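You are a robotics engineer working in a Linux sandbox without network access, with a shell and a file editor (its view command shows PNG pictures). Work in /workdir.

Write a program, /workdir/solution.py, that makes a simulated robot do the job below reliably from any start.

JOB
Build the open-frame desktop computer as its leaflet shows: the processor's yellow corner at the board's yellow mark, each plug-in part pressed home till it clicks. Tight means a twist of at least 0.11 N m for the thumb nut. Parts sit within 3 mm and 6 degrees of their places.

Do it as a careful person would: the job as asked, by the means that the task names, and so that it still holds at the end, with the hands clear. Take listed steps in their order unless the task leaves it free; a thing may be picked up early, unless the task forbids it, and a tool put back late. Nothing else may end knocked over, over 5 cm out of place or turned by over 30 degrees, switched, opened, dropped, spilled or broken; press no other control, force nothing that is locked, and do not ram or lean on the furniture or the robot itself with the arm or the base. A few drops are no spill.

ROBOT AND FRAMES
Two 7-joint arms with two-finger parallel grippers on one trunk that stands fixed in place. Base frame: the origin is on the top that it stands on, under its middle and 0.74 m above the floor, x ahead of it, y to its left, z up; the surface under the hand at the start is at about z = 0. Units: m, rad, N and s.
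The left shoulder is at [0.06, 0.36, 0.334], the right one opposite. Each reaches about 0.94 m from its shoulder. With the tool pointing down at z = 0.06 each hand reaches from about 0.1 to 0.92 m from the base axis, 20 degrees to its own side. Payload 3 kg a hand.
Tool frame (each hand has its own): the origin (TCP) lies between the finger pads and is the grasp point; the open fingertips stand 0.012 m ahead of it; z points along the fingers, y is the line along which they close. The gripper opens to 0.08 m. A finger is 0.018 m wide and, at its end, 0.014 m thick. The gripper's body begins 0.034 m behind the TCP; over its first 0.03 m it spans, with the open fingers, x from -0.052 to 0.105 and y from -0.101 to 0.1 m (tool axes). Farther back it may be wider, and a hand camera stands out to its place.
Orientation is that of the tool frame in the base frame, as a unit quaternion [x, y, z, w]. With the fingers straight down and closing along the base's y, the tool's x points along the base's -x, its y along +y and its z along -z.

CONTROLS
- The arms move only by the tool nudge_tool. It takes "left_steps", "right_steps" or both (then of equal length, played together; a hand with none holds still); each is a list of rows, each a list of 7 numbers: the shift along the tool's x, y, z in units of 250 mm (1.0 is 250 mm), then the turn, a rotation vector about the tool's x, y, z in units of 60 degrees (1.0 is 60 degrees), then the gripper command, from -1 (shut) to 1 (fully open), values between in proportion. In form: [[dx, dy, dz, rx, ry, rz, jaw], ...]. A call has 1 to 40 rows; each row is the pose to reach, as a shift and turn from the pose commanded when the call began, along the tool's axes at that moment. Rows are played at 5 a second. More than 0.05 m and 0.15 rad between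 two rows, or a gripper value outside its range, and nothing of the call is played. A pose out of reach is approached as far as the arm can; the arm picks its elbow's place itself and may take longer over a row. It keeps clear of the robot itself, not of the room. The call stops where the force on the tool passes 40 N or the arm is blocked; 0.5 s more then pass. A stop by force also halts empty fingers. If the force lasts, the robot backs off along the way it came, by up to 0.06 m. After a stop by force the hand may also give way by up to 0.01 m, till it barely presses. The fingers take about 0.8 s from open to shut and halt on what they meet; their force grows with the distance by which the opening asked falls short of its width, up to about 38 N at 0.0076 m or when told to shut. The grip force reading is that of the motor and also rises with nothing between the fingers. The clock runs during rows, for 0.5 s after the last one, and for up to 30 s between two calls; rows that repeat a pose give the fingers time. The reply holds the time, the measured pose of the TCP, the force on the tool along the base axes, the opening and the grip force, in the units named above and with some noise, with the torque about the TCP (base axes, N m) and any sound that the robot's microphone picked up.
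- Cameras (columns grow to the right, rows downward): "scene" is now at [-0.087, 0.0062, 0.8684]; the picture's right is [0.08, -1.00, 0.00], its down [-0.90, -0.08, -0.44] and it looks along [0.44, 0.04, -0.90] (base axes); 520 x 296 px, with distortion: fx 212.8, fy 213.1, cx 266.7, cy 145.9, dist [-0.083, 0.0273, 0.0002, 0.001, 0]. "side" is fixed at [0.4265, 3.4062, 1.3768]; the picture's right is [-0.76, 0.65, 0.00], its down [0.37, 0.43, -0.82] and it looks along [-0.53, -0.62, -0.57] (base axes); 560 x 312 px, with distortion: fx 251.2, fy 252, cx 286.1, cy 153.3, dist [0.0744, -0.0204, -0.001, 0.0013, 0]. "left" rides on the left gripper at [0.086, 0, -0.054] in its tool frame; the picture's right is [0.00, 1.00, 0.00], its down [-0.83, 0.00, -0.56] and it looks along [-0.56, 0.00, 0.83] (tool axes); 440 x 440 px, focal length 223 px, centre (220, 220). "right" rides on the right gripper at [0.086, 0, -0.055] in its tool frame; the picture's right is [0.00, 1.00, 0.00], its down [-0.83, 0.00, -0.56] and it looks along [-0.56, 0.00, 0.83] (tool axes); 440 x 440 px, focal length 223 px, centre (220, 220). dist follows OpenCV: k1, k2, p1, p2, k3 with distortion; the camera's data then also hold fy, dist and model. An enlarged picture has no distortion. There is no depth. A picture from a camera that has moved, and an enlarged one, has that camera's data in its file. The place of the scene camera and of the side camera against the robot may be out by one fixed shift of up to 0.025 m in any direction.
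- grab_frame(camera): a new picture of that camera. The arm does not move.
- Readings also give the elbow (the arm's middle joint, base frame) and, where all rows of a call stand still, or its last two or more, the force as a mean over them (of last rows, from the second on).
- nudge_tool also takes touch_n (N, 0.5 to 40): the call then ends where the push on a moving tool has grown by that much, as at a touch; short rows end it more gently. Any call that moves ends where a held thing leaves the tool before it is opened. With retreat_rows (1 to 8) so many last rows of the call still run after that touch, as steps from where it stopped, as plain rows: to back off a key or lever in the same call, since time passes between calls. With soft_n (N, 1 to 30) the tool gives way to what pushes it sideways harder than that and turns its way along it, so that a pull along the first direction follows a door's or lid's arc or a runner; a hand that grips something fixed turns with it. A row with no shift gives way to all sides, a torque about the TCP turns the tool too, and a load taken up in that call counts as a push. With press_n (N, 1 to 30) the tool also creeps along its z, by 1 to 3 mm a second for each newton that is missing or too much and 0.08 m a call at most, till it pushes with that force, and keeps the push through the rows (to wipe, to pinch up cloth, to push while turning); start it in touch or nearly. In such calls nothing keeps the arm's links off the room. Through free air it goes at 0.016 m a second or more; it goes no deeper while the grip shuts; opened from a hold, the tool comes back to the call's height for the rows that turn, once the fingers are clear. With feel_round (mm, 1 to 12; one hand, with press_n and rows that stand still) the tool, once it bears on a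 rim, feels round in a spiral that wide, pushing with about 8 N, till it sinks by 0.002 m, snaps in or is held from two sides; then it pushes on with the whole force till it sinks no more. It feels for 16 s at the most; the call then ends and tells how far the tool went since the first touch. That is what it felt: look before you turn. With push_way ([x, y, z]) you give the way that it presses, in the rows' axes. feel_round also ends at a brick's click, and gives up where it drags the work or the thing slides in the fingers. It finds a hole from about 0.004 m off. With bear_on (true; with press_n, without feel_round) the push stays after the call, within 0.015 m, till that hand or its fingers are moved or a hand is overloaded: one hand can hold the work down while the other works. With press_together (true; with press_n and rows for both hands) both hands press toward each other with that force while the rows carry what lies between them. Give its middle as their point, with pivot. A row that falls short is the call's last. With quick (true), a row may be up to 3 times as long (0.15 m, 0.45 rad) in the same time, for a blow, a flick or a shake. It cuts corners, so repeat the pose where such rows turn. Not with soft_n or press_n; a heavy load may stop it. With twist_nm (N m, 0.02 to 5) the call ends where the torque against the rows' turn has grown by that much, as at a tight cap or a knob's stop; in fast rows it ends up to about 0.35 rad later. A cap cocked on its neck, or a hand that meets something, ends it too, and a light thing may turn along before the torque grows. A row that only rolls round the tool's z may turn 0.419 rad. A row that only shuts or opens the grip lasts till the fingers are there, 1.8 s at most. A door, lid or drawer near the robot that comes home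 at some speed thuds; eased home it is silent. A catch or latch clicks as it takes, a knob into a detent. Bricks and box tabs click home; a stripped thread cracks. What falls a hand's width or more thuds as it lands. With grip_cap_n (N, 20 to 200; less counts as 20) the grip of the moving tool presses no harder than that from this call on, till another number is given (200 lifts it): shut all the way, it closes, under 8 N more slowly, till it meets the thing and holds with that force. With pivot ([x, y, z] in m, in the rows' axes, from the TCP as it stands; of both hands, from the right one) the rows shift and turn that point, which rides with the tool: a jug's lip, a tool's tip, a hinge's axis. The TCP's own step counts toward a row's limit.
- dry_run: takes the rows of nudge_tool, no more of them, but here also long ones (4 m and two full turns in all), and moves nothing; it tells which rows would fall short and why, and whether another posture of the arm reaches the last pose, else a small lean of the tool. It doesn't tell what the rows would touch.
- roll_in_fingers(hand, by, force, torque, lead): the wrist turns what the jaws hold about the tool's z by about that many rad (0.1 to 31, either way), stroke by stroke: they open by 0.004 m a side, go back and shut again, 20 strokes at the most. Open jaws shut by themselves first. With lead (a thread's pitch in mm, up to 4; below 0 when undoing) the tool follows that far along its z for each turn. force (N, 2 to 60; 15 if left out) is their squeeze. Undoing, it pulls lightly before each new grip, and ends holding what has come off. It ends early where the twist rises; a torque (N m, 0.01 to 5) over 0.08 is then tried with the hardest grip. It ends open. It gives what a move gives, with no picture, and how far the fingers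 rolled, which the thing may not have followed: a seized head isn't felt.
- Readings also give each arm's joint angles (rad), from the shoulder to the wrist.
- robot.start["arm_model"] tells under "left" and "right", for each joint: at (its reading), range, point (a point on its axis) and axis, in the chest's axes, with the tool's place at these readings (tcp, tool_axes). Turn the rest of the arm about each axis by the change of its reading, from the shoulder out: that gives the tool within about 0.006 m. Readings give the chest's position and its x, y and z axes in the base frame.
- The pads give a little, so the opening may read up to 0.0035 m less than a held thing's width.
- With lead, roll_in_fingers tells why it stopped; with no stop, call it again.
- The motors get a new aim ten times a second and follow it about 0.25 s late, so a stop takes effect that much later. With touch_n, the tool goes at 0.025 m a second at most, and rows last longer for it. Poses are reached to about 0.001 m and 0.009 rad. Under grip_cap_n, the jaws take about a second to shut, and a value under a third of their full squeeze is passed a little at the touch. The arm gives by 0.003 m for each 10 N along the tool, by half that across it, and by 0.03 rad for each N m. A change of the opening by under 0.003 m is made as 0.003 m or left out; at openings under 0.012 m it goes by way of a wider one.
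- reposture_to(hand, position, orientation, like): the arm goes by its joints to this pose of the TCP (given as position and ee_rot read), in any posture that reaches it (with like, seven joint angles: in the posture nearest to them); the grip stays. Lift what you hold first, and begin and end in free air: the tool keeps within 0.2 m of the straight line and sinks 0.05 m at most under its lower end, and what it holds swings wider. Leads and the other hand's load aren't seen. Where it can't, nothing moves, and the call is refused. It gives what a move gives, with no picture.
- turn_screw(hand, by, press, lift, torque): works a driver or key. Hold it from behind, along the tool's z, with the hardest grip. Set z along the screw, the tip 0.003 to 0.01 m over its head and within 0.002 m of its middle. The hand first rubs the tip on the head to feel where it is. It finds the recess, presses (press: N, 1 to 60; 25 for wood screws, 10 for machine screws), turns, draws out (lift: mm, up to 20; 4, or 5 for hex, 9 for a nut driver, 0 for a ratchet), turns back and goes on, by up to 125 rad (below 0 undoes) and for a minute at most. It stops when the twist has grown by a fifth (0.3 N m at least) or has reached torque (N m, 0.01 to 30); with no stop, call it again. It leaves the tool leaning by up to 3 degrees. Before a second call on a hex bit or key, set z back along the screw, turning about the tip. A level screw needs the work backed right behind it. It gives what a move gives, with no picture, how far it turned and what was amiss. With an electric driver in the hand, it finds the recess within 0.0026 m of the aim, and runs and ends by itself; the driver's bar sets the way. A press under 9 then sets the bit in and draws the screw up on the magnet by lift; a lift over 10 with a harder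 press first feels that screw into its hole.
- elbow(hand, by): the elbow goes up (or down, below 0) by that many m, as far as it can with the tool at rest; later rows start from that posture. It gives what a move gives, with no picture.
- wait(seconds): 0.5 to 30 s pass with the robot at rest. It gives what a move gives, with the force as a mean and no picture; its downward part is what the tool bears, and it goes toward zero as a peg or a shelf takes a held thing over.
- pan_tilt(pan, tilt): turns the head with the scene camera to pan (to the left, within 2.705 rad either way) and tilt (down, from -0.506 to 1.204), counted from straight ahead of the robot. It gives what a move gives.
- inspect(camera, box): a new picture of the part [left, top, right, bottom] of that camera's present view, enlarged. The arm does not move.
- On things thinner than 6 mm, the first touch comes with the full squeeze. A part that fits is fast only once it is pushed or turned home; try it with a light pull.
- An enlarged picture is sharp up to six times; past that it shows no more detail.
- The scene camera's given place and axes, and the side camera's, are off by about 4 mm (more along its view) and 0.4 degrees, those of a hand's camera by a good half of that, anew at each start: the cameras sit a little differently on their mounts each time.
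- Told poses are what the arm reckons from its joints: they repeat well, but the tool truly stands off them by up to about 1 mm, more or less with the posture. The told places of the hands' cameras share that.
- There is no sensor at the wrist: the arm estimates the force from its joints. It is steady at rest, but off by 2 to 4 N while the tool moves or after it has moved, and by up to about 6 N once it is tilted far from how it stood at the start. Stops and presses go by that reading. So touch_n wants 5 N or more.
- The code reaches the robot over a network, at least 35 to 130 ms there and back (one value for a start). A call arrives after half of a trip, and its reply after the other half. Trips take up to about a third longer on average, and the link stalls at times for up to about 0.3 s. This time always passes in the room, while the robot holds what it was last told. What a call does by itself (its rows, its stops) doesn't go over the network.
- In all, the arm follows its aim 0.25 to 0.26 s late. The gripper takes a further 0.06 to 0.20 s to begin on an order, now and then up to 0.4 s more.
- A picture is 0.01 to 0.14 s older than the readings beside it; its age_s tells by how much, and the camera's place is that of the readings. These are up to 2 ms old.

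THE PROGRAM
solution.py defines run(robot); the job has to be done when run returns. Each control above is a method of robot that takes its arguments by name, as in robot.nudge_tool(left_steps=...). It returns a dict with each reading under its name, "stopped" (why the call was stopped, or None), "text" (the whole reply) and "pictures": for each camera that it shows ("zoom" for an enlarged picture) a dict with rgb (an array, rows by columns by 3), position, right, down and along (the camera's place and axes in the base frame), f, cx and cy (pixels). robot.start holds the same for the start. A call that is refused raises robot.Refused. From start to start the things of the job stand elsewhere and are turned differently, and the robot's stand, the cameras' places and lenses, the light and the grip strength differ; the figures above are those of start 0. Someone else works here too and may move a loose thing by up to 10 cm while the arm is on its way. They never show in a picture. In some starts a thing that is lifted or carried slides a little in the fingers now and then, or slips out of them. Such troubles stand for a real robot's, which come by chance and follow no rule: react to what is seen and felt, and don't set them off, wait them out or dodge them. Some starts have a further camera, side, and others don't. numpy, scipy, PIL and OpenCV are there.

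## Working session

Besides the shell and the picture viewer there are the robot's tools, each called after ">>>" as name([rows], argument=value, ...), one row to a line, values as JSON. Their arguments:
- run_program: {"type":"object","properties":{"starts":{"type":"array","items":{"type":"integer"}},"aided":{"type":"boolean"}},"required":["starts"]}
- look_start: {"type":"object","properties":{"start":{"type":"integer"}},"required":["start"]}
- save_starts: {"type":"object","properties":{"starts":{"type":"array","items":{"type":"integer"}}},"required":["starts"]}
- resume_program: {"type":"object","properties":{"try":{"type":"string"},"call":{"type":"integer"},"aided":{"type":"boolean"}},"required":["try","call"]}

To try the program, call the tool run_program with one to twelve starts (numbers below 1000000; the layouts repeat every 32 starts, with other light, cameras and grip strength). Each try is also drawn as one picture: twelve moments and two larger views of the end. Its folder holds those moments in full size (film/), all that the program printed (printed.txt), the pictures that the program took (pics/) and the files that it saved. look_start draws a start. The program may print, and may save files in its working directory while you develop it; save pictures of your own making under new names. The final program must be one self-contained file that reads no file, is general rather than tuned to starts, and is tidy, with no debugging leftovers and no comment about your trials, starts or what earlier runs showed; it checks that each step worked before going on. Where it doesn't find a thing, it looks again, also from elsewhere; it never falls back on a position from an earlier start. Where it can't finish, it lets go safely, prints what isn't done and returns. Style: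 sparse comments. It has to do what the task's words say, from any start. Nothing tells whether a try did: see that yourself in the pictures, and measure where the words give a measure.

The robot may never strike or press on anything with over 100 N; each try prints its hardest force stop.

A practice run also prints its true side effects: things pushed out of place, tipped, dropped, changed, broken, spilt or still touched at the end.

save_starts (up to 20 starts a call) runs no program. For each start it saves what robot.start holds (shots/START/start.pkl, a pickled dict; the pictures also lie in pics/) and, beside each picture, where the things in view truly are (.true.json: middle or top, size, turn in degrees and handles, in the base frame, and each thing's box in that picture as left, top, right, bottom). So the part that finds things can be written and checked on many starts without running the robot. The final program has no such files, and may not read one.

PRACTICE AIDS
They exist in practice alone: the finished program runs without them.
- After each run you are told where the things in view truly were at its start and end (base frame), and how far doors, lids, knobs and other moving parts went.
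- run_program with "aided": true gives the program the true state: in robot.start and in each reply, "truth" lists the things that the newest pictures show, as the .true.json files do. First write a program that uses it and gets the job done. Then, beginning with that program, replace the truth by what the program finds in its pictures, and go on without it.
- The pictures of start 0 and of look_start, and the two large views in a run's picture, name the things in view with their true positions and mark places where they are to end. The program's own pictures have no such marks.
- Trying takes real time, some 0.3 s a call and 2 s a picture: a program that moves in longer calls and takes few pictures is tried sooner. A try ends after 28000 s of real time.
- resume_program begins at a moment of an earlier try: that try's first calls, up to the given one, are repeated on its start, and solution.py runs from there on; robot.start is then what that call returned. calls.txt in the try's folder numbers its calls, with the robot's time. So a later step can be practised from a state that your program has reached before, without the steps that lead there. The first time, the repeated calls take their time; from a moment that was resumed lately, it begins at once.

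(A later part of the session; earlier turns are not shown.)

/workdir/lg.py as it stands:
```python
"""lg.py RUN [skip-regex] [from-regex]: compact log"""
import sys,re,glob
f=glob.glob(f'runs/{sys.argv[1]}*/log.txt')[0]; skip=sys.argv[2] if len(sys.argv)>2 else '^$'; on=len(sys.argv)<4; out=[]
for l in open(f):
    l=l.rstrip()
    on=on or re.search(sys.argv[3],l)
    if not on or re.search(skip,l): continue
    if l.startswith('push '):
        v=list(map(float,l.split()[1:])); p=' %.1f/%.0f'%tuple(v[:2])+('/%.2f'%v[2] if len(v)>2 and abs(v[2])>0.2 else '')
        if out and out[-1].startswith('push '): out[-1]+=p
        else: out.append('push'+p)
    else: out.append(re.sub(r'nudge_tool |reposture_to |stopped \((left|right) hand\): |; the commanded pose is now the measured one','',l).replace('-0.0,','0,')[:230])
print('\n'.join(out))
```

View /workdir/runs/033_start4/film.png

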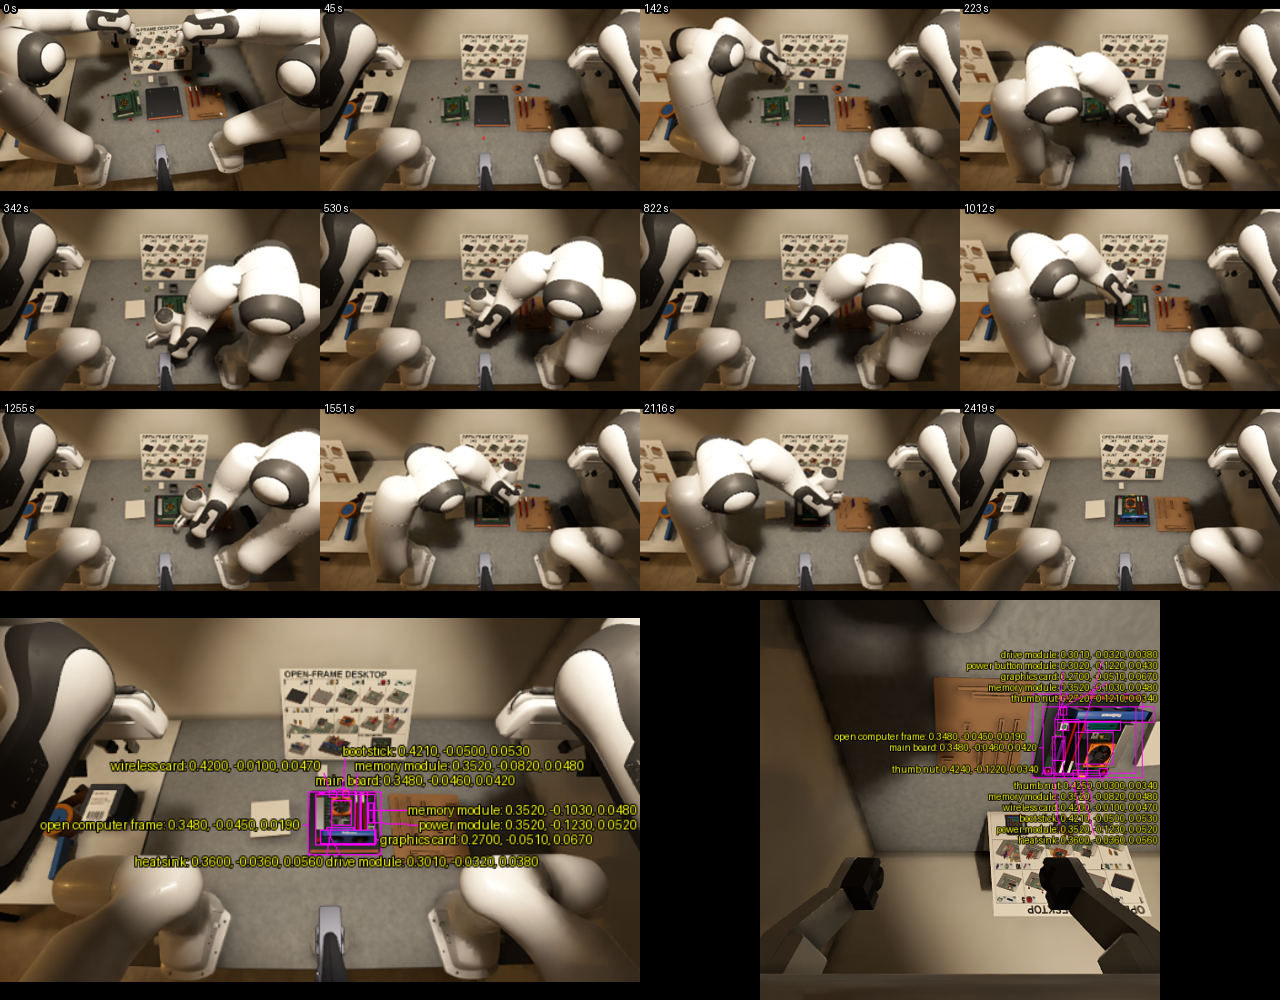

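```bash
cd /workdir; ls runs/033_start4 | grep -v pk; python3 lg.py 033_start4 'locate|rivals|^base|^room|nut seen|^stud|found|calib|twist_nm|^width|^regard|^rise' 'checkpoint 15' | cut -c1-170
```

```text
calls.txt
film
film.png
full.txt
log.txt
pics
printed.txt
solution.py
== checkpoint 15 call 249 t 325.9 real 283
plan thumb nut 6.51 right grip 0.0,0.0,14.0,180.0,0.0,180.0 depth 8 open 32.0 171.7,5.9,14.0,-180.0,0.0,-150.0 None
#280 {'touch_n': 7} z 47.2 F -1.6,-1.7,2.5 Mz 0.25 w 15.0 stopped in row 6 (right hand): TOUCH (on line)
lowered 0 0 -0.2,-0.2,3.9 0.5
arc [np.float64(-12.0), np.float64(6.0)] 272.8,29.4,45.7,180.0,0.0,139.8
strokes 108.0 0.3
strokes 216.0 0.6
strokes 324.0 0.68
strokes 432.0 1.08
strokes 540.0 1.27
strokes 648.0 1.61
strokes 756.0 1.78
strokes 864.0 2.08
strokes 972.0 2.35
strokes 1080.0 2.62
strokes 1188.0 2.92
strokes 1296.0 3.13
strokes 1404.0 3.42
nut end .............................X.X...........X....................... 4.74 3.67 N 42.9 t 959.2
== checkpoint 14 call 647 t 961.9 real 706
plan thumb nut 5.87 left grip 0.0,0.0,14.0,180.0,0.0,180.0 depth 8 open 32.0 553.7,197.3,14.0,-180.0,0.0,180.0 None
#680 {'touch_n': 7} z 47.7 F -0.8,0.6,-4.6 Mz 0.13 w 14.0 stopped in row 6 (left hand): TOUCH (on line)
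lowered 0 0 0,-0.5,3.8 -1.2
arc [np.float64(-40.0), np.float64(28.0)] 424.4,30.5,45.9,180.0,0.0,0.2
strokes 272.0 0.99
strokes 544.0 1.56
strokes 816.0 2.22
strokes 1088.0 2.48
strokes 1360.0 2.92
strokes 1632.0 3.41
nut end .....XXX 4.11 3.7 N 43.4 t 1183.3
== checkpoint 13 call 754 t 1186.0 real 844
plan thumb nut 4.37 right grip 0.0,0.0,14.0,180.0,0.0,180.0 depth 8 open 32.0 256.5,159.9,14.0,-180.0,0.0,180.0 None
#788 {'touch_n': 7} z 46.8 F -2.9,-2.6,4.5 Mz 0.2 w 14.0 stopped in row 5 (right hand): TOUCH (on line)
lowered 0 0 -0.3,-0.2,4.5 3.1
arc [np.float64(-38.0), np.float64(18.0)] 271.7,-122.0,45.4,-180.0,0.0,-170.2
strokes 224.0 1.05
strokes 448.0 1.43
strokes 672.0 1.93
strokes 896.0 2.39
strokes 1120.0 2.81
strokes 1344.0 3.34
nut end ...........XXX 4.26 3.87 N 43.1 t 1450.2
== checkpoint 12 call 890 t 1453.1 real 1015
plan thumb nut 4.0 left grip 0.0,0.0,14.0,180.0,0.0,180.0 depth 8 open 32.0 428.9,340.5,14.0,180.0,0.0,-180.0 None
#924 {'touch_n': 7} z 47.8 F -0.2,0.0,-1.5 Mz 0.01 w 14.0 stopped in row 6 (left hand): TOUCH (on line)
lowered 0 0 -0.2,0.1,4.4 1.2
arc [np.float64(-46.0), np.float64(42.0)] 423.7,-121.7,45.5,180.0,0.0,119.9
strokes 264.0 0.84
strokes 528.0 1.42
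strokes 792.0 2.03
strokes 1056.0 2.61
strokes 1320.0 3.15
strokes 1584.0 3.45
nut end ...XXX 4.25 4.22 N 43.4 t 1649.7
== checkpoint 11 call 990 t 1652.4 real 1148
plan drive 6.9 right grip 12.4,0.0,19.3,180.0,0.0,180.0 depth 5.5 open 36.0 530.3,-330.5,19.3,-180.0,0.0,-100.2 None
lowered 0 0 0.3,-0.2,3.0 -0.7
sits -1.1,0,2.3,0,0.1,0.2
#1037 {'touch_n': 6} z 57.8 F -1.1,-0.7,0.9 Mz 0.09 w 0.0 stopped in row 7 (right hand): TOUCH (on line)
push 57.8/1 57.6/7 57.6/9 57.5/12 57.4/17
#1042 {} z 56.4 F -5.4,-5.7,18.8 Mz 0.11 w 0.0 heard: snap
push 56.4/18
pressed -2.97 1
== checkpoint 10 call 1044 t 1728.6 real 1193
plan processor 11.35 right grip -12.3,0.0,13.7,180.0,0.0,0.0 depth 2.8 open 49.0 523.2,115.1,13.7,180.0,0.0,-169.7 None
#1062 {} z 109.2 F -1.4,-1.8,-0.2 Mz -0.04 w 0.0 the held thing left the tool
LOST processor 428.4,70.2,95.1,0.4,2.7,-119.4
plan processor 11.41 right grip -12.3,0.0,13.7,180.0,0.0,0.0 depth 2.8 open 49.0 446.1,95.9,13.7,-180.0,0.0,-118.0 None
  tipped 0.72 439.4,83.9,6.6,5.6,-13.4,-119.2 plain 0.68
plan processor 10.97 right grip 0.0,8.2,13.7,180.0,0.0,-90.0 depth 2.8 open 39.0 447.0,83.6,20.9,-166.0,6.4,151.9 None
lowered 0 0 -0.3,0,3.4 0.4
sits 0.2,0.1,1.0,0,0,0.2
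== checkpoint 9 call 1118 t 1830.3 real 1252
plan boot stick 1.85 right grip 0.0,0.0,32.0,180.0,0.0,90.0 depth 22 open 34.0 349.8,-394.5,40.9,179.9,0.0,179.2 None
#1151 {'touch_n': 7} z 71.2 F -1.3,-1.8,1.7 Mz 0.06 w 17.5 stopped in row 6 (right hand): TOUCH (on line)
lowered 0 0 0.5,-0.2,7.0 0.5
push 71.2/0 71.1/4 70.8/6 69.8/7 69.3/9 68.6/12
#1157 {} z 65.1 F -3.6,-3.1,6.3 Mz 0.12 w 17.5 heard: snap
push 65.1/5 65.1/5
pushed 0.3,-0.4,0.9
== checkpoint 8 call 1161 t 1883.2 real 1285
plan wireless card 1.87 right grip 0.0,-1.2,26.0,180.0,0.0,0.0 depth 18 open 20.0 396.6,-395.1,34.9,-180.0,0.1,-90.8 None
#1191 {'touch_n': 7} z 56.1 F -0.5,0.0,-1.0 Mz 0.04 w 3.2 heard: snap | stopped in row 7 (right hand): TOUCH (on line)
lowered 0 0 -0.4,0.1,0.3 -1.6
push 56.1/-2 56.1/-2
pushed -0.4,0.1,0.3
== checkpoint 7 call 1195 t 1922.8 real 1306
plan heat sink 2.37 right grip 0.0,0.0,28.0,180.0,0.0,180.0 depth 18 open 72.0 501.4,-61.3,28.0,-180.0,0.0,-179.2 None
#1225 {'touch_n': 7} z 65.7 F -0.6,-1.1,0.5 Mz 0.16 w 55.6 stopped in row 6 (right hand): TOUCH (on line)
lowered 0 0 -0.1,-0.1,1.8 1.1
push 65.7/1 65.6/4 65.6/6 65.5/12 65.5/14 65.5/14 65.4/20
#1231 {} z 64.5 F -7.5,-8.0,21.3 Mz 0.21 w 55.6 heard: snap
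push 64.5/22
pushed -0.4,-0.1,0.6
== checkpoint 6 call 1235 t 1971.4 real 1339
plan fan 3.12 right grip 0.0,0.0,15.0,180.0,0.0,180.0 depth 11 open 72.0 505.0,-229.1,15.0,-180.0,0.0,-151.0 None
#1266 {'touch_n': 7} z 87.2 F -1.7,-1.3,2.5 Mz 0.07 w 54.9 stopped in row 6 (right hand): TOUCH (on line)
lowered 0 0 0.2,0.1,1.4 1.1
push 87.2/1 87.1/3 87.0/8 87.0/11 86.9/16 86.9/16 86.8/19
#1272 {} z 85.4 F -7.1,-3.7,22.1 Mz 0.0 w 54.9 heard: snap
push 85.4/21
pushed 0.0,0.3,-0.4
== checkpoint 5 call 1276 t 2016.1 real 1366
plan memory module 4.04 left grip 0.0,-34.2,31.7,180.0,0.0,-90.0 depth 14 open 22.0 327.9,-221.2,40.8,179.9,0.0,179.2 None
side look 1.28 466.5,-330.4,217.6,180.0,8.0,-65.1
  base 0.55 0.3,0.7,0.1
  part 0.68 0.4,0.0,-0.9,0.1
#1312 {'touch_n': 7} z 63.6 F 2.4,0.2,-3.1 Mz -0.08 w 5.3 stopped in row 6 (left hand): TOUCH (on line)
lowered 0 0 0.2,0.2,1.4 -0.4
push 63.6/-0/0.22 63.5/1 63.3/6 63.2/8 63.1/11
#1317 {} z 62.3 F -1.2,2.9,11.4 Mz -0.11 w 5.3 heard: snap
push 62.3/14 62.3/14
pushed 0.5,0.3,0.1
== checkpoint 4 call 1321 t 2073.9 real 1403
plan memory module 9.59 left grip 0.0,0.0,42.4,180.0,0.0,-90.0 depth 3.3 open 22.0 361.6,-259.7,51.5,179.9,0.0,179.2 None
side look 1.28 466.7,-351.1,218.0,180.0,8.0,-65.1
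  base 0.45 0.6,0.6,-0.5
  part 0.6 0.7,0.0,0.0,-1.1
lowered 0 0 -0.1,0.3,4.3 1.9
sits 0.6,0.0,0.9,0,0.0,0.1
#1370 {'touch_n': 6} z 78.0 F -1.1,0.5,-0.9 Mz 0.13 w 0.0 stopped in row 7 (left hand): TOUCH (on line)
push 78.0/3 78.0/5 77.9/9 77.9/12 77.8/16 77.9/18
#1376 {} z 76.9 F -5.0,5.6,17.0 Mz -0.07 w 0.0 heard: snap
push 76.9/21
pressed -0.79 1
== checkpoint 3 call 1377 t 2158.0 real 1473
plan power button 8.28 right grip 0.0,9.0,4.0,90.0,90.0,0.0 depth 11 open 32.0 237.8,-386.5,24.8,180.0,0.0,-41.4 0.0,0.0,28.0,180.0,0.0,180.0
plan power button 8.42 right grip 9.0,0.0,4.0,180.0,90.0,0.0 depth 11 open 32.0 237.1,-386.4,23.7,179.9,0.1,-41.3 0.0,0.0,28.0,180.0,0.0,180.0
meetings 0.9,1.0,1.1,1.1,1.1,1.2,1.2,1.4,1.4,1.4,1.5,1.5,1.5,1.6,1.6,1.7,1.8,1.9,2.0,2.1,2.1,2.2,2.2,2.2,2.5,2.6,2.7,3.2,5.5,inf
go failed right 450.6,-6.5,337.1,173.4,57.5,-35.7 False
#1440 {'touch_n': 7} z 66.2 F 0.6,2.0,-1.0 Mz -0.04 w 15.0 stopped in row 4 (left hand): TOUCH (on line)
lowered 0 0 -0.6,-0.1,8.2 1.3
push 66.2/1 65.9/3 65.5/6 64.2/7 63.7/9 63.2/11
#1446 {} z 59.9 F -2.5,3.9,3.7 Mz 0.06 w 15.0 heard: snap
push 59.9/6 59.9/6
pushed -0.6,-0.2,1.9
== checkpoint 2 call 1450 t 2262.9 real 1549
plan power module 2.89 right grip 0.0,0.0,38.0,180.0,0.0,180.0 depth 14 open 66.0 386.0,-305.0,47.0,-180.0,0.1,-90.8 None
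#1482 {'touch_n': 7} z 75.3 F -2.4,-0.4,0.5 Mz 0.09 w 49.3 stopped in row 6 (right hand): TOUCH (on line)
lowered 0 0 0.2,0,5.9 0.6
push 75.3/1 75.3/4 75.0/9 74.7/10 74.0/13 74.0/13 73.2/16 71.1/14
#1489 {} z 69.5 F -5.2,-4.8,13.2 Mz 0.1 w 49.3 heard: snap
push 69.5/13
pushed 0.3,0,0.1
== checkpoint 1 call 1493 t 2312.7 real 1582
plan graphics card 6.53 right grip 55.8,-0.2,37.5,90.0,0.0,0.0 depth 14 open 73.0 259.8,-535.0,16.8,180.0,0.0,-165.8 5.4,-7.6,56.0,180.0,0.0,180.0
  tipped 0.59 321.1,-557.6,22.0,90.5,-3.5,-167.1 plain 0.74
meetings 1.0,1.3,1.3,1.3,1.4,1.4,1.5,1.5,1.6,1.7,1.8,1.9,1.9,2.1,2.2,2.2,2.2,2.4,2.6,2.6,2.6,2.9,3.0,3.0,3.6,3.8,4.0,4.2,4.2,4.7
side look 0.3 551.1,-35.1,221.9,180.0,8.0,-0.2
  base 0.44 -0.2,0.6,0.5
  part 0.67 -0.1,0,-1.4,-0.4
#1552 {'touch_n': 7} z 88.4 F -1.2,1.5,0.1 Mz -0.06 w 19.2 stopped in row 8 (left hand): TOUCH (on line)
lowered 0 0 0.5,0.7,2.3 3.4
push 88.4/3 88.4/4 88.3/8 88.2/11
#1556 {} z 87.2 F -3.7,1.9,10.4 Mz -0.14 w 19.2 heard: snap
push 87.2/14/0.21 87.2/14
pushed 0.7,0.4,1.1
== checkpoint 0 call 1560 t 2410.0 real 1652
END 1564 2419.3
```

```bash
cd /workdir && S='^base|^room|nut seen|^stud|calib|twist_nm|^rise|^strokes'; python3 lg.py 033_start0 "$S" 'checkpoint 2 ' | cut -c1-200 | head -20; echo ======; python3 lg.py 033_start6 "$S" 'checkpoint 8 ' | cut -c1-200 | head -24; echo =====; python3 lg.py 033_start1 "$S" 'checkpoint 4 ' | cut -c1-200 | head -40
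```

```text
== checkpoint 2 call 1276 t 1942.9 real 1425
plan power module 2.78 right grip 0.0,0.0,38.0,180.0,0.0,180.0 depth 14 open 66.0 420.3,-179.1,47.0,180.0,0.0,-91.2 None
locate power module 0.73 0.16 419.6,-175.2,8.1,0,0.1,89.6 moved -0.7,3.9,-1.0,-0.1,0,0.9
locate power module 0.62 0.35 419.7,-175.2,9.0,0.2,-0.2,90.1 moved 0.2,-0.1,0.9,0.2,0.3,0.5
width 49.2 for 50.0 N 37.4 -0.3,0.2,0.2
#1288 {'touch_n': 25} z 76.8 F 1.5,2.4,0.2 Mz 0.09 w 23.7 stopped in row 2 (right hand): the held thing left the tool
LOST power module 419.5,-175.1,39.0,0.3,-0.3,90.2
found power module 0.56 587.5,106.9,68.5,-40.8,90.0,0.0
plan power module 5.26 left grip -11.0,-0.7,25.9,21.0,58.3,18.0 depth 13.65 open 65.54 607.5,123.3,79.5,180.0,30.0,-150.0 None
  tipped 0.34 592.6,115.6,82.1,-173.8,68.3,-137.2 plain 0.21
  rivals [(np.float64(0.34), np.float64(0.74)), (np.float64(0.23), np.float64(0.75))]
locate power module 0.34 0.74 592.6,115.6,82.1,-173.8,68.3,-137.2 moved 5.0,6.6,6.3,-15.3,15.4,-4.2
LOST power module 587.5,106.9,68.5,-40.8,90.0,0.0
found power module 0.56 594.9,145.8,62.4,9.3,90.0,0.0
plan power module 9.76 left grip -6.2,0.0,15.8,0.0,60.0,0.0 depth 8.7 open 66.0 610.5,143.2,68.5,180.0,30.0,170.7 0.0,0.0,44.0,180.0,0.0,180.0
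  tipped 0.43 587.4,147.8,67.8,160.8,82.4,144.8 plain 0.3
  rivals [(np.float64(0.43), np.float64(0.6)), (np.float64(0.33), np.float64(0.72))]
locate power module 0.43 0.6 587.4,147.8,67.8,160.8,82.4,144.8 moved -8.1,-0.2,2.9,4.0,6.5,-6.7
  rivals [(np.float64(0.3), np.float64(0.55)), (np.float64(0.25), np.float64(0.66))]
locate power module 0.3 0.55 583.6,149.5,64.1,174.7,81.0,158.6 moved -3.9,1.7,-4.3,-1.1,2.2,-0.1
======
== checkpoint 8 call 1052 t 1623.7 real 1146
plan wireless card 1.88 right grip 0.0,-1.2,26.0,180.0,0.0,0.0 depth 18 open 20.0 419.2,-382.4,35.0,180.0,0.0,-82.6 None
locate wireless card 0.75 0.43 422.4,-382.7,10.4,0,0.0,-83.0 moved 2.0,-0.5,1.4,0,0.0,-0.3
locate wireless card 0.44 0.3 422.8,-382.4,9.6,0.1,-0.1,-81.0 moved 0.4,0.3,-0.9,-0.1,-0.2,2.0
width 3.3 for 4.0 N 44.2 0.5,-1.0,-0.5
#1064 {'touch_n': 25} z 59.0 F 1.3,0.5,-0.5 Mz -0.33 w 0.0 stopped in row 2 (right hand): the held thing left the tool
LOST wireless card 423.1,-381.9,32.5,0,-0.2,-81.1
found wireless card 0.59 435.6,-77.6,34.4,90.0,0.0,0.2
plan wireless card 8.67 right grip 2.0,9.5,18.4,-90.0,50.2,-180.0 depth 9.3 open 52.62 437.6,-96.0,43.9,180.0,0.0,130.0 None
  tipped 0.62 434.7,-78.7,34.0,73.2,-13.8,0.5 plain 0.72
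  rivals [(np.float64(0.72), np.float64(0.14)), (np.float64(0.25), np.float64(0.35)), (np.float64(0.72), np.float64(0.14)), (np.float64(0.31), np.float64(0.36))]
locate wireless card 0.72 0.14 435.4,-85.4,31.0,89.6,-0.4,0.1 moved -0.2,-7.8,-3.2,-0.4,-0.4,-0.1
  rivals [(np.float64(0.66), np.float64(0.17)), (np.float64(0.65), np.float64(0.18)), (np.float64(0.7), np.float64(0.18)), (np.float64(0.65), np.float64(0.18))]
locate wireless card 0.7 0.18 436.1,-118.4,28.7,91.5,0.5,179.8 moved 0.8,-1.0,-2.9,-1.4,2.9,179.7
plan wireless card 13.52 right grip 0.0,8.7,0.9,0.0,75.0,-90.0 depth 3.7 open 36.8 436.1,-117.3,37.4,-179.4,13.5,-90.1 0.0,-1.2,26.0,180.0,0.0,180.0
  tipped 0.76 436.4,-113.4,27.0,79.0,7.5,-180.0 plain 0.7
  rivals [(np.float64(0.7), np.float64(0.17)), (np.float64(0.69), np.float64(0.19)), (np.float64(0.69), np.float64(0.18)), (np.float64(0.69), np.float64(0.19))]
locate wireless card 0.7 0.17 436.1,-111.9,28.9,88.8,1.1,-179.7 moved -0.2,6.5,1.0,2.7,-0.6,0.6
  rivals [(np.float64(0.58), np.float64(0.09)), (np.float64(0.3), np.float64(0.27)), (np.float64(0.55), np.float64(0.09)), (np.float64(0.3), np.float64(0.28))]
locate wireless card 0.58 0.09 435.3,-108.4,33.5,88.7,1.7,-179.4 moved -0.9,3.5,4.6,0.0,-0.6,0.2
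STOPPED no grip on the wireless card Traceback (most recent call last):
  File "solution.py", line 2199, in run
    job.build()
    ~~~~~~~~~^^
=====
== checkpoint 4 call 1610 t 2417.1 real 1725
plan memory module 4.4 right grip -9.4,0.1,17.0,-90.0,2.3,-90.0 depth 11.9 open 54.95 110.1,-114.5,12.6,180.0,0.0,-60.0 None
  tipped 0.74 95.7,-123.4,0.2,-11.2,85.2,21.0 plain 0.71
  rivals [(np.float64(0.71), np.float64(0.5)), (np.float64(0.5), np.float64(0.95)), (np.float64(0.5), np.float64(0.9)), (np.float64(0.64), np.float64(0.91))]
locate memory module 0.71 0.5 95.6,-123.5,1.0,-17.3,86.7,15.0 moved -0.2,0.2,-1.3,0.9,-3.2,0.0
#1619 {} z 193.3 F 0.1,-1.2,-2.8 Mz 0.04 w 55.1 right hand out of reach, approached as far as the arm can: row 2 (row 2: the arm would meet the robot's body; short by 0.005 m and 0.0 rad)
STOPPED no grip on the memory module Traceback (most recent call last):
  File "solution.py", line 2199, in run
    job.build()
    ~~~~~~~~~^^
  File "solution.py", line 1612, in build
    self.fill(self.seats[0])
    ~~~~~~~~~^^^^^^^^^^^^^^^
  File "solution.py", line 1623, in fill
    if self.set_in(self.take(thing, seat), seat):
                   ~~~~~~~~~^^^^^^^^^^^^^
  File "solution.py", line 1741, in take
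    raise Trouble(f'no grip on the {thing.part.name}')
<run_path>.Trouble: no grip on the memory module

END 1622 2457.6
```

```bash
cd /workdir && for s in 0 1 2 4 5 6 7 9; do echo "--- $s"; python3 lg.py 033_start$s | grep -E "left the tool|SLID|PUT DOWN|MISSED|crack|thud|go failed|find base|REFUSED" | cut -c1-150 | awk '{k=$1" "$2; if(k==p){n++}else{if(n)print "   (+" n ")"; n=0; print}; p=k}' | head -14; done
```

```text
--- 0
regard thumb nut 0.16 0.2,-0.1,0.1,0.0 0.74 0.0,0.0,2.1,-0.0 SLID
regard boot stick 0.46 0.0,0.1,0.1,-0.0 0.63 -0.9,0.0,1.1,-0.1 SLID
#1288 {'touch_n': 25} z 76.8 F 1.5,2.4,0.2 Mz 0.09 w 23.7 stopped in row 2 (right hand): the held thing left the tool
--- 1
#74 {} z 99.1 F -0.7,1.4,-0.2 Mz -0.04 w 0.0 the held thing left the tool
#141 {} z 98.0 F 0.2,1.7,-1.0 Mz 0.0 w 0.0 the held thing left the tool
#795 REFUSED it found no way there; nothing moved
PUT DOWN heat sink
   (+1)
regard memory module 0.58 -0.2,0.0,0.1,-0.0 0.72 -0.1,0,0.2,2.2 SLID
PUT DOWN memory module
--- 2
PUT DOWN spacer
#199 REFUSED it found no way there; nothing moved
#202 REFUSED it found no way there; nothing moved
#247 REFUSED it found no way there; nothing moved
#1110 {} z 91.5 F 0.6,1.8,-0.5 Mz 0.33 w 0.0 the held thing left the tool
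regard boot stick 0.47 0.2,0.1,0.4,-0.0 0.64 -0.8,0,1.3,-0.1 SLID
regard fan 0.18 -0.2,0.0,-0.1,-0.0 0.75 0.2,0.1,2.5,-0.1 SLID
regard memory module 0.42 0.1,0.1,0.1,-0.0 0.66 -0.2,0.2,0.5,4.7 SLID
   (+2)
PUT DOWN memory module
   (+5)
#1575 {'touch_n': 10} z 82.0 F 2.1,0.5,1.2 Mz -0.09 w 0.0 stopped in row 1 (right hand): the held thing left the tool
regard memory module 0.54 -0.5,0.1,-0.2,-0.3 0.65 0.0,0.1,-0.8,-0.5 SLID
   (+1)
--- 4
#136 REFUSED it found no way there; nothing moved
regard drive 0.62 0.1,-0.1,0,-0.0 0.76 -0.7,-0.1,0,0.7 SLID
#1062 {} z 109.2 F -1.4,-1.8,-0.2 Mz -0.04 w 0.0 the held thing left the tool
#1401 REFUSED it found no way there; nothing moved
#1403 REFUSED it found no way there; nothing moved
#1404 REFUSED it found no way there; nothing moved
go failed right 450.6,-6.5,337.1,173.4,57.5,-35.7 False
regard power button 0.53 0.9,0.0,0.6,0.0 0.64 0.5,0.1,1.4,0.0 SLID
#1499 REFUSED it found no way there; nothing moved
regard graphics card 0.47 -0.1,0.0,0.1,-0.2 0.59 -1.1,0.0,-0.1,-0.1 SLID
--- 5
#678 REFUSED it found no way there; nothing moved
#679 REFUSED it found no way there; nothing moved
#680 REFUSED it found no way there; nothing moved
go failed left 317.6,-26.1,111.1,-179.9,15.0,-154.0 False
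#682 REFUSED it found no way there; nothing moved
#683 REFUSED it found no way there; nothing moved
#684 REFUSED it found no way there; nothing moved
go failed left 321.5,-39.7,111.1,-179.9,15.0,-174.0 False
regard drive 0.6 -0.1,0,0.1,0.6 0.77 0.1,0,-0.1,2.5 SLID
#1114 {} z 90.8 F -0.1,1.7,1.8 Mz 0.07 w 0.0 the held thing left the tool
regard memory module 0.55 0.6,0.2,0.2,0.2 0.77 -0.3,0.2,1.2,2.9 SLID
PUT DOWN memory module
--- 6
#679 REFUSED it found no way there; nothing moved
#682 REFUSED it found no way there; nothing moved
#1064 {'touch_n': 25} z 59.0 F 1.3,0.5,-0.5 Mz -0.33 w 0.0 stopped in row 2 (right hand): the held thing left the tool
--- 7
MISSED 0.4,0.2,-0.1,-0.2,0.1,0.1
MISSED 0,-0.2,-0.1,0.0,-0.2,0.0
MISSED -0.4,-0.3,0.1,-0.1,0,-0.2
MISSED 0.3,0.1,0.6,-0.3,-0.2,-0.1
MISSED -0.5,-0.1,0.1,0.1,0.2,-0.0
MISSED 0.5,0.1,0.3,0.1,0,0.1
MISSED 0.0,0.1,0.1,-0.1,0.2,0.2
MISSED 0.1,0,0.1,-0.1,-0.1,-0.2
MISSED 0.1,-0.1,-0.1,-0.1,0.1,-0.3
MISSED 0.0,0.4,0.3,-0.1,0.2,0.1
MISSED -0.2,-0.4,0.4,0,-0.2,-0.1
MISSED -0.1,0.2,0.3,-0.1,0.3,0.0
MISSED 0.1,-0.5,0.7,-0.2,0.2,0.1
--- 9
#207 REFUSED it found no way there; nothing moved
#588 {} z 121.9 F -1.2,-0.8,-3.1 Mz -0.06 w 0.0 heard: thud | the held thing left the tool
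PUT DOWN thumb nut
   (+3)
MISSED 0,-0.3,-1.5,0.0,-0.1,-0.1
PUT DOWN thumb nut
```

```bash
cd /workdir && S='^base|^room|nut seen|^stud|calib|twist_nm|^rise|^strokes|^ +File|^    '; python3 lg.py 033_start1 "$S" 'checkpoint 5 ' | cut -c1-170 | head -34; echo =====; python3 lg.py 033_start5 "$S" 'checkpoint 4 ' | cut -c1-170 | head -28
```

```text
== checkpoint 5 call 1378 t 2138.4 real 1518
plan memory module 4.15 left grip 0.0,-34.2,31.7,180.0,0.0,-90.0 depth 14 open 22.0 330.4,-294.7,40.7,180.0,0.0,-176.6 None
locate memory module 0.73 0.37 364.3,-293.4,9.7,0,0.0,-86.7 moved -0.3,-0.7,0.6,0,0.0,-0.1
locate memory module 0.68 0.34 364.2,-293.2,9.9,-0.2,0.3,-86.6 moved -0.1,0.1,0.2,0.2,0.2,0.0
width 5.2 for 6.0 N 35.3 -0.1,0.3,-0.1
regard memory module 0.73 -0.2,-0.1,0.1,-0.2 0.73 -0.2,-0.1,0.1,-0.2
regard memory module 0.73 0,0.0,0.1,-0.0 0.77 -0.4,0.1,0.6,-0.2
regard memory module 0.77 0.1,0.1,-0.1,0.0 0.77 -0.2,0.1,0.4,-0.5
side look 0.68 366.7,-370.5,217.9,180.0,8.0,-87.9
  base 0.53 -0.9,-0.5,-0.9
  part 0.7 0.6,0.0,-0.3,0.0
#1414 {'touch_n': 7} z 64.2 F -0.2,0.3,-1.3 Mz 0.02 w 5.2 stopped in row 6 (left hand): TOUCH (on line)
lowered 0 0 0.6,0.1,1.1 0.3
push 64.2/0 64.1/1 63.9/7 63.8/8/-0.29 63.7/10/-0.29 63.4/16/-0.28 63.4/16 63.4/19 63.3/24 63.3/26 63.2/29 63.0/33
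pushed 1.4,0,-0.0
regard memory module 0.73 -0.5,-0.1,-0.1,-0.8 0.73 -0.4,-0.1,-0.2,-0.7
regard memory module 0.74 0.0,0.0,-0.1,0.3 0.75 0.1,0.1,-0.2,0.3
side look 0.57 369.0,-370.4,217.9,-180.0,8.0,-87.5
  base 0.52 -0.4,0.0,-0.4
  part 0.71 0.6,0.0,0,-0.1
#1446 {'touch_n': 7} z 64.7 F 0.6,0.6,-1.9 Mz 0.03 w 5.2 stopped in row 5 (left hand): TOUCH (on line)
lowered 0 0 0.4,-0.4,1.8 0.7
push 64.7/1/-0.22 63.5/1/-0.23 63.4/2/-0.21 63.1/7/-0.35 63.0/11/-0.24 63.3/12/-0.26 63.3/12 63.2/17 63.1/20 63.1/24 63.1/27 63.1/29 62.9/34
pushed 1.3,-0.1,0.2
regard memory module 0.71 -0.4,-0.1,-0.2,-0.8 0.71 0,0.0,-0.3,-3.3
regard memory module 0.73 0.1,0.0,0,0.1 0.73 0.1,0.0,0,0.1
side look 0.57 369.0,-370.5,218.0,180.0,8.0,-87.5
  base 0.55 -1.2,0.5,-1.0
  part 0.73 0.3,0.0,-0.5,-0.1
#1479 {'touch_n': 7} z 63.6 F 1.1,0.4,-2.7 Mz 0.03 w 5.2 stopped in row 5 (left hand): TOUCH (on line)
lowered 0 0 0.4,0.1,1.5 1.5
push 63.6/2 63.5/4/-0.28 63.3/9/-0.40 63.2/11/-0.36 62.9/16/-0.43 62.9/16 62.8/19 62.8/21 62.8/26 62.8/28 62.7/33
pushed 1.3,0.0,0.8
regard memory module 0.58 -0.2,0.0,0.1,-0.0 0.72 -0.1,0,0.2,2.2 SLID
=====
== checkpoint 4 call 1322 t 1896.6 real 1402
plan memory module 9.45 right grip 0.0,0.0,42.4,180.0,0.0,-90.0 depth 3.3 open 22.0 404.0,-230.6,51.3,-179.9,0,-178.7 None
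locate memory module 0.75 0.19 403.4,-229.2,7.0,0,-0.1,-89.1 moved -0.6,1.5,-1.9,0,0.0,-0.4
locate memory module 0.74 0.19 402.0,-229.2,9.5,-0.3,-0.1,-89.2 moved -1.4,0,2.4,0,0.3,-0.1
width 4.8 for 6.0 N 28.9 -0.1,0.5,0.1
regard memory module 0.76 0.4,-0.1,-0.3,-0.3 0.76 0.4,-0.1,-0.4,-0.3
PUT DOWN memory module
#1344 {'touch_n': 6} z 42.5 F 1.0,1.3,2.9 Mz 0.09 w 4.8 stopped in row 9 (right hand): TOUCH (on line)
LOST memory module 80.4,120.5,0.5,0,-0.3,-59.3
found memory module 0.87 84.6,112.9,3.2,-59.2,-90.0,0.0
plan memory module 4.28 left grip 9.4,0,17.0,90.0,-0.8,-90.0 depth 11.9 open 51.68 75.9,127.5,12.6,-180.0,0.0,-150.0 None
  tipped 0.7 80.7,111.7,4.5,42.4,-83.5,-101.6 plain 0.66
  rivals [(np.float64(0.66), np.float64(0.33)), (np.float64(0.48), np.float64(0.61)), (np.float64(0.47), np.float64(0.83)), (np.float64(0.6), np.float64(0.74))]
locate memory module 0.66 0.33 84.5,114.1,1.8,-12.5,-86.2,-46.4 moved -0.1,1.1,-0.4,2.7,2.6,0.3
  rivals [(np.float64(0.61), np.float64(0.42)), (np.float64(0.39), np.float64(0.76)), (np.float64(0.38), np.float64(0.88)), (np.float64(0.54), np.float64(0.88))]
locate memory module 0.61 0.42 84.2,113.8,3.3,-21.6,-87.4,-37.3 moved -0.3,-0.2,1.1,-1.1,-0.5,0.1
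#1364 {'touch_n': 7} z 14.3 F 0.7,-0.1,0.9 Mz 0.03 w 51.9 stopped in row 8 (left hand): TOUCH (on line)
width 33.0 for 35.68 N 28.5 0.2,0.0,-1.0
PUT DOWN memory module
#1370 {'touch_n': 6} z 14.8 F -0.2,0.5,-0.2 Mz -0.13 w 33.0 stopped in row 9 (left hand): TOUCH (on line)
LOST memory module 88.4,105.0,4.3,-20.3,-89.9,-38.8
found memory module 0.87 87.4,106.8,3.2,-59.5,-90.0,0.0
plan memory module 4.29 left grip 9.4,0,17.0,90.0,-0.5,-90.0 depth 11.9 open 51.03 78.7,121.4,12.6,-180.0,0.0,-150.0 None
  tipped 0.68 84.1,106.4,2.9,35.9,-83.5,-95.5 plain 0.68
  rivals [(np.float64(0.68), np.float64(0.33)), (np.float64(0.47), np.float64(0.69)), (np.float64(0.48), np.float64(0.91)), (np.float64(0.6), np.float64(0.79))]
locate memory module 0.68 0.33 87.2,107.7,3.7,-104.8,-89.0,45.1 moved -0.2,1.0,0.4,-0.7,0.7,-0.1
  rivals [(np.float64(0.65), np.float64(0.41)), (np.float64(0.44), np.float64(0.77)), (np.float64(0.41), np.float64(0.89)), (np.float64(0.6), np.float64(0.9))]
locate memory module 0.65 0.41 86.9,107.6,3.8,-72.3,-89.3,12.6 moved -0.3,-0.2,0.3,0.5,0,-0.1
```

```bash
cd /workdir && S='^base|^room|nut seen|^stud|calib|twist_nm|^rise|^strokes|^ +File|^    '; python3 lg.py 033_start7 "$S" | cut -c1-150 | head -44; echo =====; python3 lg.py 033_start9 "$S" 'checkpoint 14 ' | cut -c1-170 | head -50
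```

```text
overview [('frame', np.float64(1.03), array([ 285.58, -152.52,   -0.  ,   -0.03,    0.03,    0.74])), ('main board', np.float64(0.74), array([313.15, 
survey frame 0.7 294.7,-142.2,-0.1,0,0.0,0.5 295.0,-141.8,0,0,0.0,0.7
survey main board 0.49 318.0,130.4,23.0,0,0.0,-95.1 322.6,127.4,23.0,0,0.0,-94.0
survey card holder 0.67 310.6,-381.2,0.1,0,0.1,-90.2 311.5,-379.2,0,0,0,-90.3
found graphics card 1.08 420.3,-604.5,17.0,90.0,0,-162.0
found fan 0.91 479.0,-230.4,0,0.0,0.0,0.3
found drive 1.05 545.0,-424.6,0,0.0,0.0,6.8
found processor block 0.67 476.7,-38.5,0.0,0.0,0.0,112.4
found processor 1.09 483.9,-20.2,0,0.0,0.0,-4.2
found thumb nut 1.19 385.9,375.4,0.0,0.0,0.0,0.0
found thumb nut 1.18 468.5,216.1,0.0,0.0,0.0,-0.0
found thumb nut 1.18 152.4,-1.6,0.0,0.0,0.0,-0.0
found thumb nut 0.83 104.8,62.3,0.0,0.0,0.0,-0.0
found spacer 1.16 63.4,91.2,0.0,0.0,0.0,-0.0
found spacer 1.14 441.2,95.1,0.0,0.0,0.0,0.0
found spacer 1.12 185.2,292.0,0.0,0.0,0.0,0.0
found spacer 0.89 440.2,-130.0,0.0,0.0,0.0,0.0
found heat sink 1.0 475.3,-123.4,0.0,0.0,0.0,98.1
found power button 0.67 270.3,-376.2,16.0,-119.9,90.0,0.0
== checkpoint survey call 110 t 130.3 real 153
plan spacer 4.93 right grip 19.3,23.0,12.6,180.0,0.0,140.0 depth 19.46 open 80 459.5,-107.0,12.6,180.0,0.0,140.0 None
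locate spacer 0.27 0.39 448.2,-127.7,0,0,0,0.0 moved 7.9,2.3,0,0,0,-0.0
LOST spacer 440.2,-130.0,0.0,0.0,0.0,0.0
found spacer 0.77 540.1,-155.4,8.9,-91.0,90.0,0.0
plan spacer 6.07 left grip -9.5,-0.5,7.0,90.5,-0.8,60.0 depth 16.65 open 30.18 540.4,-148.4,18.4,180.0,30.0,180.0 None
  tipped 0.3 543.1,-161.5,4.8,-0.6,82.7,94.6 plain 0.29
locate spacer 0.29 0.15 541.3,-162.3,7.3,10.0,89.8,100.2 moved 1.3,-6.8,-1.6,0.2,0.0,-0.8
LOST spacer 540.1,-155.4,8.9,-91.0,90.0,0.0
found spacer 0.75 549.4,-221.6,55.1,105.8,90.0,0.0
plan spacer 3.53 left grip -9.5,0.5,6.9,-98.0,-13.6,-59.0 depth 16.65 open 32.46 548.0,-228.4,64.6,180.0,30.0,180.0 None
  tipped 0.45 552.3,-219.4,60.0,-44.9,77.4,-144.7 plain 0.33
locate spacer 0.45 0.17 552.3,-219.4,60.0,-44.9,77.4,-144.7 moved 3.7,2.1,6.0,-6.8,10.7,6.0
plan spacer 3.29 left grip -8.4,-0.8,8.3,-102.3,-3.3,-49.9 depth 18.51 open 32.07 551.7,-226.3,69.6,180.0,30.0,180.0 None
  tipped 0.61 545.7,-219.2,68.2,-31.9,87.0,-124.6 plain 0.59
locate spacer 0.59 0.17 546.1,-219.2,67.8,-74.2,80.4,-166.9 moved -5.4,0.1,7.1,6.3,-0.4,6.5
locate spacer 0.42 0.35 543.0,-219.1,68.9,-75.9,79.8,-167.7 moved -2.9,0.1,1.1,0.1,0.7,0.9
width 0.0 for 16.07 N 34.2 0.4,0.2,-0.1
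MISSED 0.4,0.2,-0.1,-0.2,0.1,0.1
plan spacer 3.04 right grip -9.2,-1.1,7.5,-87.9,8.5,-50.1 depth 17.2 open 31.51 543.3,-226.2,78.5,180.0,30.0,170.0 None
  tipped 0.59 544.5,-216.4,69.2,-86.6,68.0,-178.4 plain 0.68
locate spacer 0.68 0.27 542.8,-216.0,71.1,-76.7,79.7,-169.5 moved -0.4,3.1,2.2,0.1,0.1,-1.0
locate spacer 0.48 0.39 541.3,-216.1,72.9,-80.8,78.8,-173.2 moved -1.4,-0.1,1.7,0.6,1.0,0.4
width 0.0 for 15.51 N 33.8 -0.1,-0.2,-0.2
MISSED 0,-0.2,-0.1,0.0,-0.2,0.0
=====
== checkpoint 14 call 572 t 876.1 real 667
plan thumb nut 5.86 left grip 0.0,0.0,14.0,180.0,0.0,180.0 depth 8 open 32.0 162.9,28.4,14.0,-180.0,0.0,160.0 None
locate thumb nut 0.73 0.11 162.3,27.3,-1.9,0,0.0,-20.0 moved -0.5,-1.1,-1.9,0.0,0.0,-0.0
locate thumb nut 0.7 0.3 162.0,27.5,0.1,0,-0.1,-20.0 moved -0.3,0.2,1.9,0,-0.1,-0.0
width 14.6 for 16.0 N 38.4 0.4,0.0,-0.0
regard thumb nut 0.73 0.4,0.0,0.0,-0.0 0.73 0.2,0.0,0.2,-0.0
#588 {} z 121.9 F -1.2,-0.8,-3.1 Mz -0.06 w 0.0 heard: thud | the held thing left the tool
LOST thumb nut 223.7,6.3,107.8,-1.2,-0.4,-81.0
found thumb nut 1.09 146.2,10.9,7.9,140.4,90.0,0.0
plan thumb nut 12.15 left grip 0.0,4.3,-4.0,90.0,90.0,0.0 depth 15.7 open 32.0 149.3,13.5,12.2,180.0,0.0,39.6 0.0,0.0,16.5,180.0,0.0,180.0
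locate thumb nut 0.82 0.27 144.6,10.4,7.6,90.6,-0.6,-50.8 moved -1.6,-0.5,-0.4,-0.1,-0.8,-0.3
locate thumb nut 0.77 0.26 144.2,10.4,6.9,90.4,-1.6,-50.5 moved -0.3,0,-0.7,-0.9,-0.5,0.2
plan thumb nut 3.0 left grip 0.2,6.0,5.0,-89.6,-10.5,178.3 depth 20.0 open 28.56 140.3,7.3,12.8,180.0,0.0,140.0 None
locate thumb nut 0.89 0.23 146.0,10.3,4.3,90.2,-1.4,-50.8 moved 1.8,-0.1,-2.6,0.0,0.3,-0.3
locate thumb nut 0.72 0.29 145.7,10.6,6.7,90.2,-2.0,-50.9 moved -0.3,0.3,2.4,-0.5,-0.4,-0.0
width 9.9 for 12.56 N 38.0 0.2,-0.4,0.0
PUT DOWN thumb nut
#622 {'touch_n': 6} z 12.5 F -2.2,-0.9,-0.5 Mz -0.14 w 9.9 stopped in row 9 (left hand): TOUCH (on line)
LOST thumb nut 143.2,36.1,6.6,90.4,-1.7,-140.4
found thumb nut 1.1 146.4,38.3,7.9,-139.6,90.0,0.0
plan thumb nut 2.43 left grip -6.0,0.0,5.0,90.0,-59.6,90.0 depth 20.0 open 34.27 142.6,41.6,13.9,180.0,0.0,170.0 None
locate thumb nut 0.85 0.18 145.9,38.4,6.2,-129.7,89.8,10.0 moved -0.5,0.0,-1.7,0.0,-0.1,0.0
locate thumb nut 0.78 0.16 145.7,38.4,7.2,92.5,84.9,-127.9 moved -0.2,0,0.9,-4.1,3.3,-0.0
plan thumb nut 2.57 left grip -5.9,0.5,5.0,89.6,-59.7,85.3 depth 20.0 open 34.21 141.9,41.6,13.1,180.0,0.0,170.0 None
  tipped 0.71 147.8,38.1,-1.2,-87.6,72.6,52.4 plain 0.7
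locate thumb nut 0.7 0.26 147.8,38.1,-1.3,78.3,86.0,-141.5 moved 2.0,-0.3,-8.4,1.6,0.0,0.4
locate thumb nut 0.79 0.17 145.8,38.2,7.1,89.6,84.8,-130.3 moved -1.9,0.1,8.3,-1.4,0.2,-0.1
width 16.6 for 18.21 N 38.5 -0.3,-0.3,0.3
PUT DOWN thumb nut
#660 {'touch_n': 6} z 12.9 F -1.6,-2.3,-0.6 Mz -0.15 w 16.6 stopped in row 9 (left hand): TOUCH (on line)
LOST thumb nut 135.3,38.5,6.9,93.7,85.1,113.2
found thumb nut 1.13 137.1,39.3,7.9,-20.4,90.0,0.0
plan thumb nut 13.88 left grip 4.3,0.0,-4.0,0.0,-90.0,0.0 depth 15.7 open 32.0 133.4,37.9,12.2,180.0,0.0,20.4 0.0,0.0,18.7,180.0,0.0,180.0
locate thumb nut 0.83 0.32 135.8,38.2,9.5,79.2,-87.4,120.4 moved -1.3,-1.1,1.6,-2.2,-1.3,-0.7
locate thumb nut 0.8 0.2 134.8,38.6,6.3,86.4,-86.5,113.3 moved -0.9,0.4,-3.2,-1.0,-0.1,0.1
plan thumb nut 3.12 left grip 5.9,0.4,5.0,90.3,40.3,-86.3 depth 20.0 open 33.25 139.5,40.3,12.3,180.0,0.0,150.0 None
locate thumb nut 0.86 0.24 136.7,38.8,5.9,82.0,-86.8,117.7 moved 1.9,0.2,-0.4,0.4,-0.1,-0.0
locate thumb nut 0.83 0.26 136.6,38.9,6.9,85.4,-87.1,114.1 moved -0.2,0.1,0.9,0.2,0.3,-0.3
width 16.1 for 17.25 N 38.2 0.2,0.2,0.4
PUT DOWN thumb nut
#699 {'touch_n': 6} z 12.2 F -4.0,-0.9,0.8 Mz -0.08 w 9.9 stopped in row 9 (left hand): TOUCH (on line)
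LOST thumb nut 138.2,44.5,6.6,86.6,-86.6,23.0
found thumb nut 1.13 146.8,40.3,7.9,-150.8,90.0,0.0
plan thumb nut 12.01 left grip 0.0,4.3,-4.0,90.0,90.0,0.0 depth 15.7 open 32.0 150.3,38.4,12.2,-180.0,0.0,-29.2 0.0,0.0,16.5,180.0,0.0,180.0
  tipped 0.63 144.0,40.2,6.9,62.6,-14.2,-107.1 plain 0.71
locate thumb nut 0.71 0.07 144.3,39.7,8.4,89.8,-0.5,-119.1 moved -2.5,-0.6,0.5,-0.4,0.4,0.1
locate thumb nut 0.58 0.09 144.1,40.5,6.3,90.4,-0.2,-119.4 moved -0.2,0.8,-2.1,0.0,-0.7,-0.3
plan thumb nut 3.16 left grip 0.0,6.0,5.0,-56.4,-89.3,146.2 depth 20.0 open 32.0 139.7,42.9,12.3,180.0,0.0,150.0 None
locate thumb nut 0.89 0.21 146.3,39.7,6.1,90.3,1.0,-118.9 moved 2.1,-0.8,-0.2,1.0,-0.5,0.4
locate thumb nut 0.84 0.16 146.0,39.9,7.5,90.4,1.4,-119.0 moved -0.2,0.1,1.3,0.3,-0.2,-0.0
```

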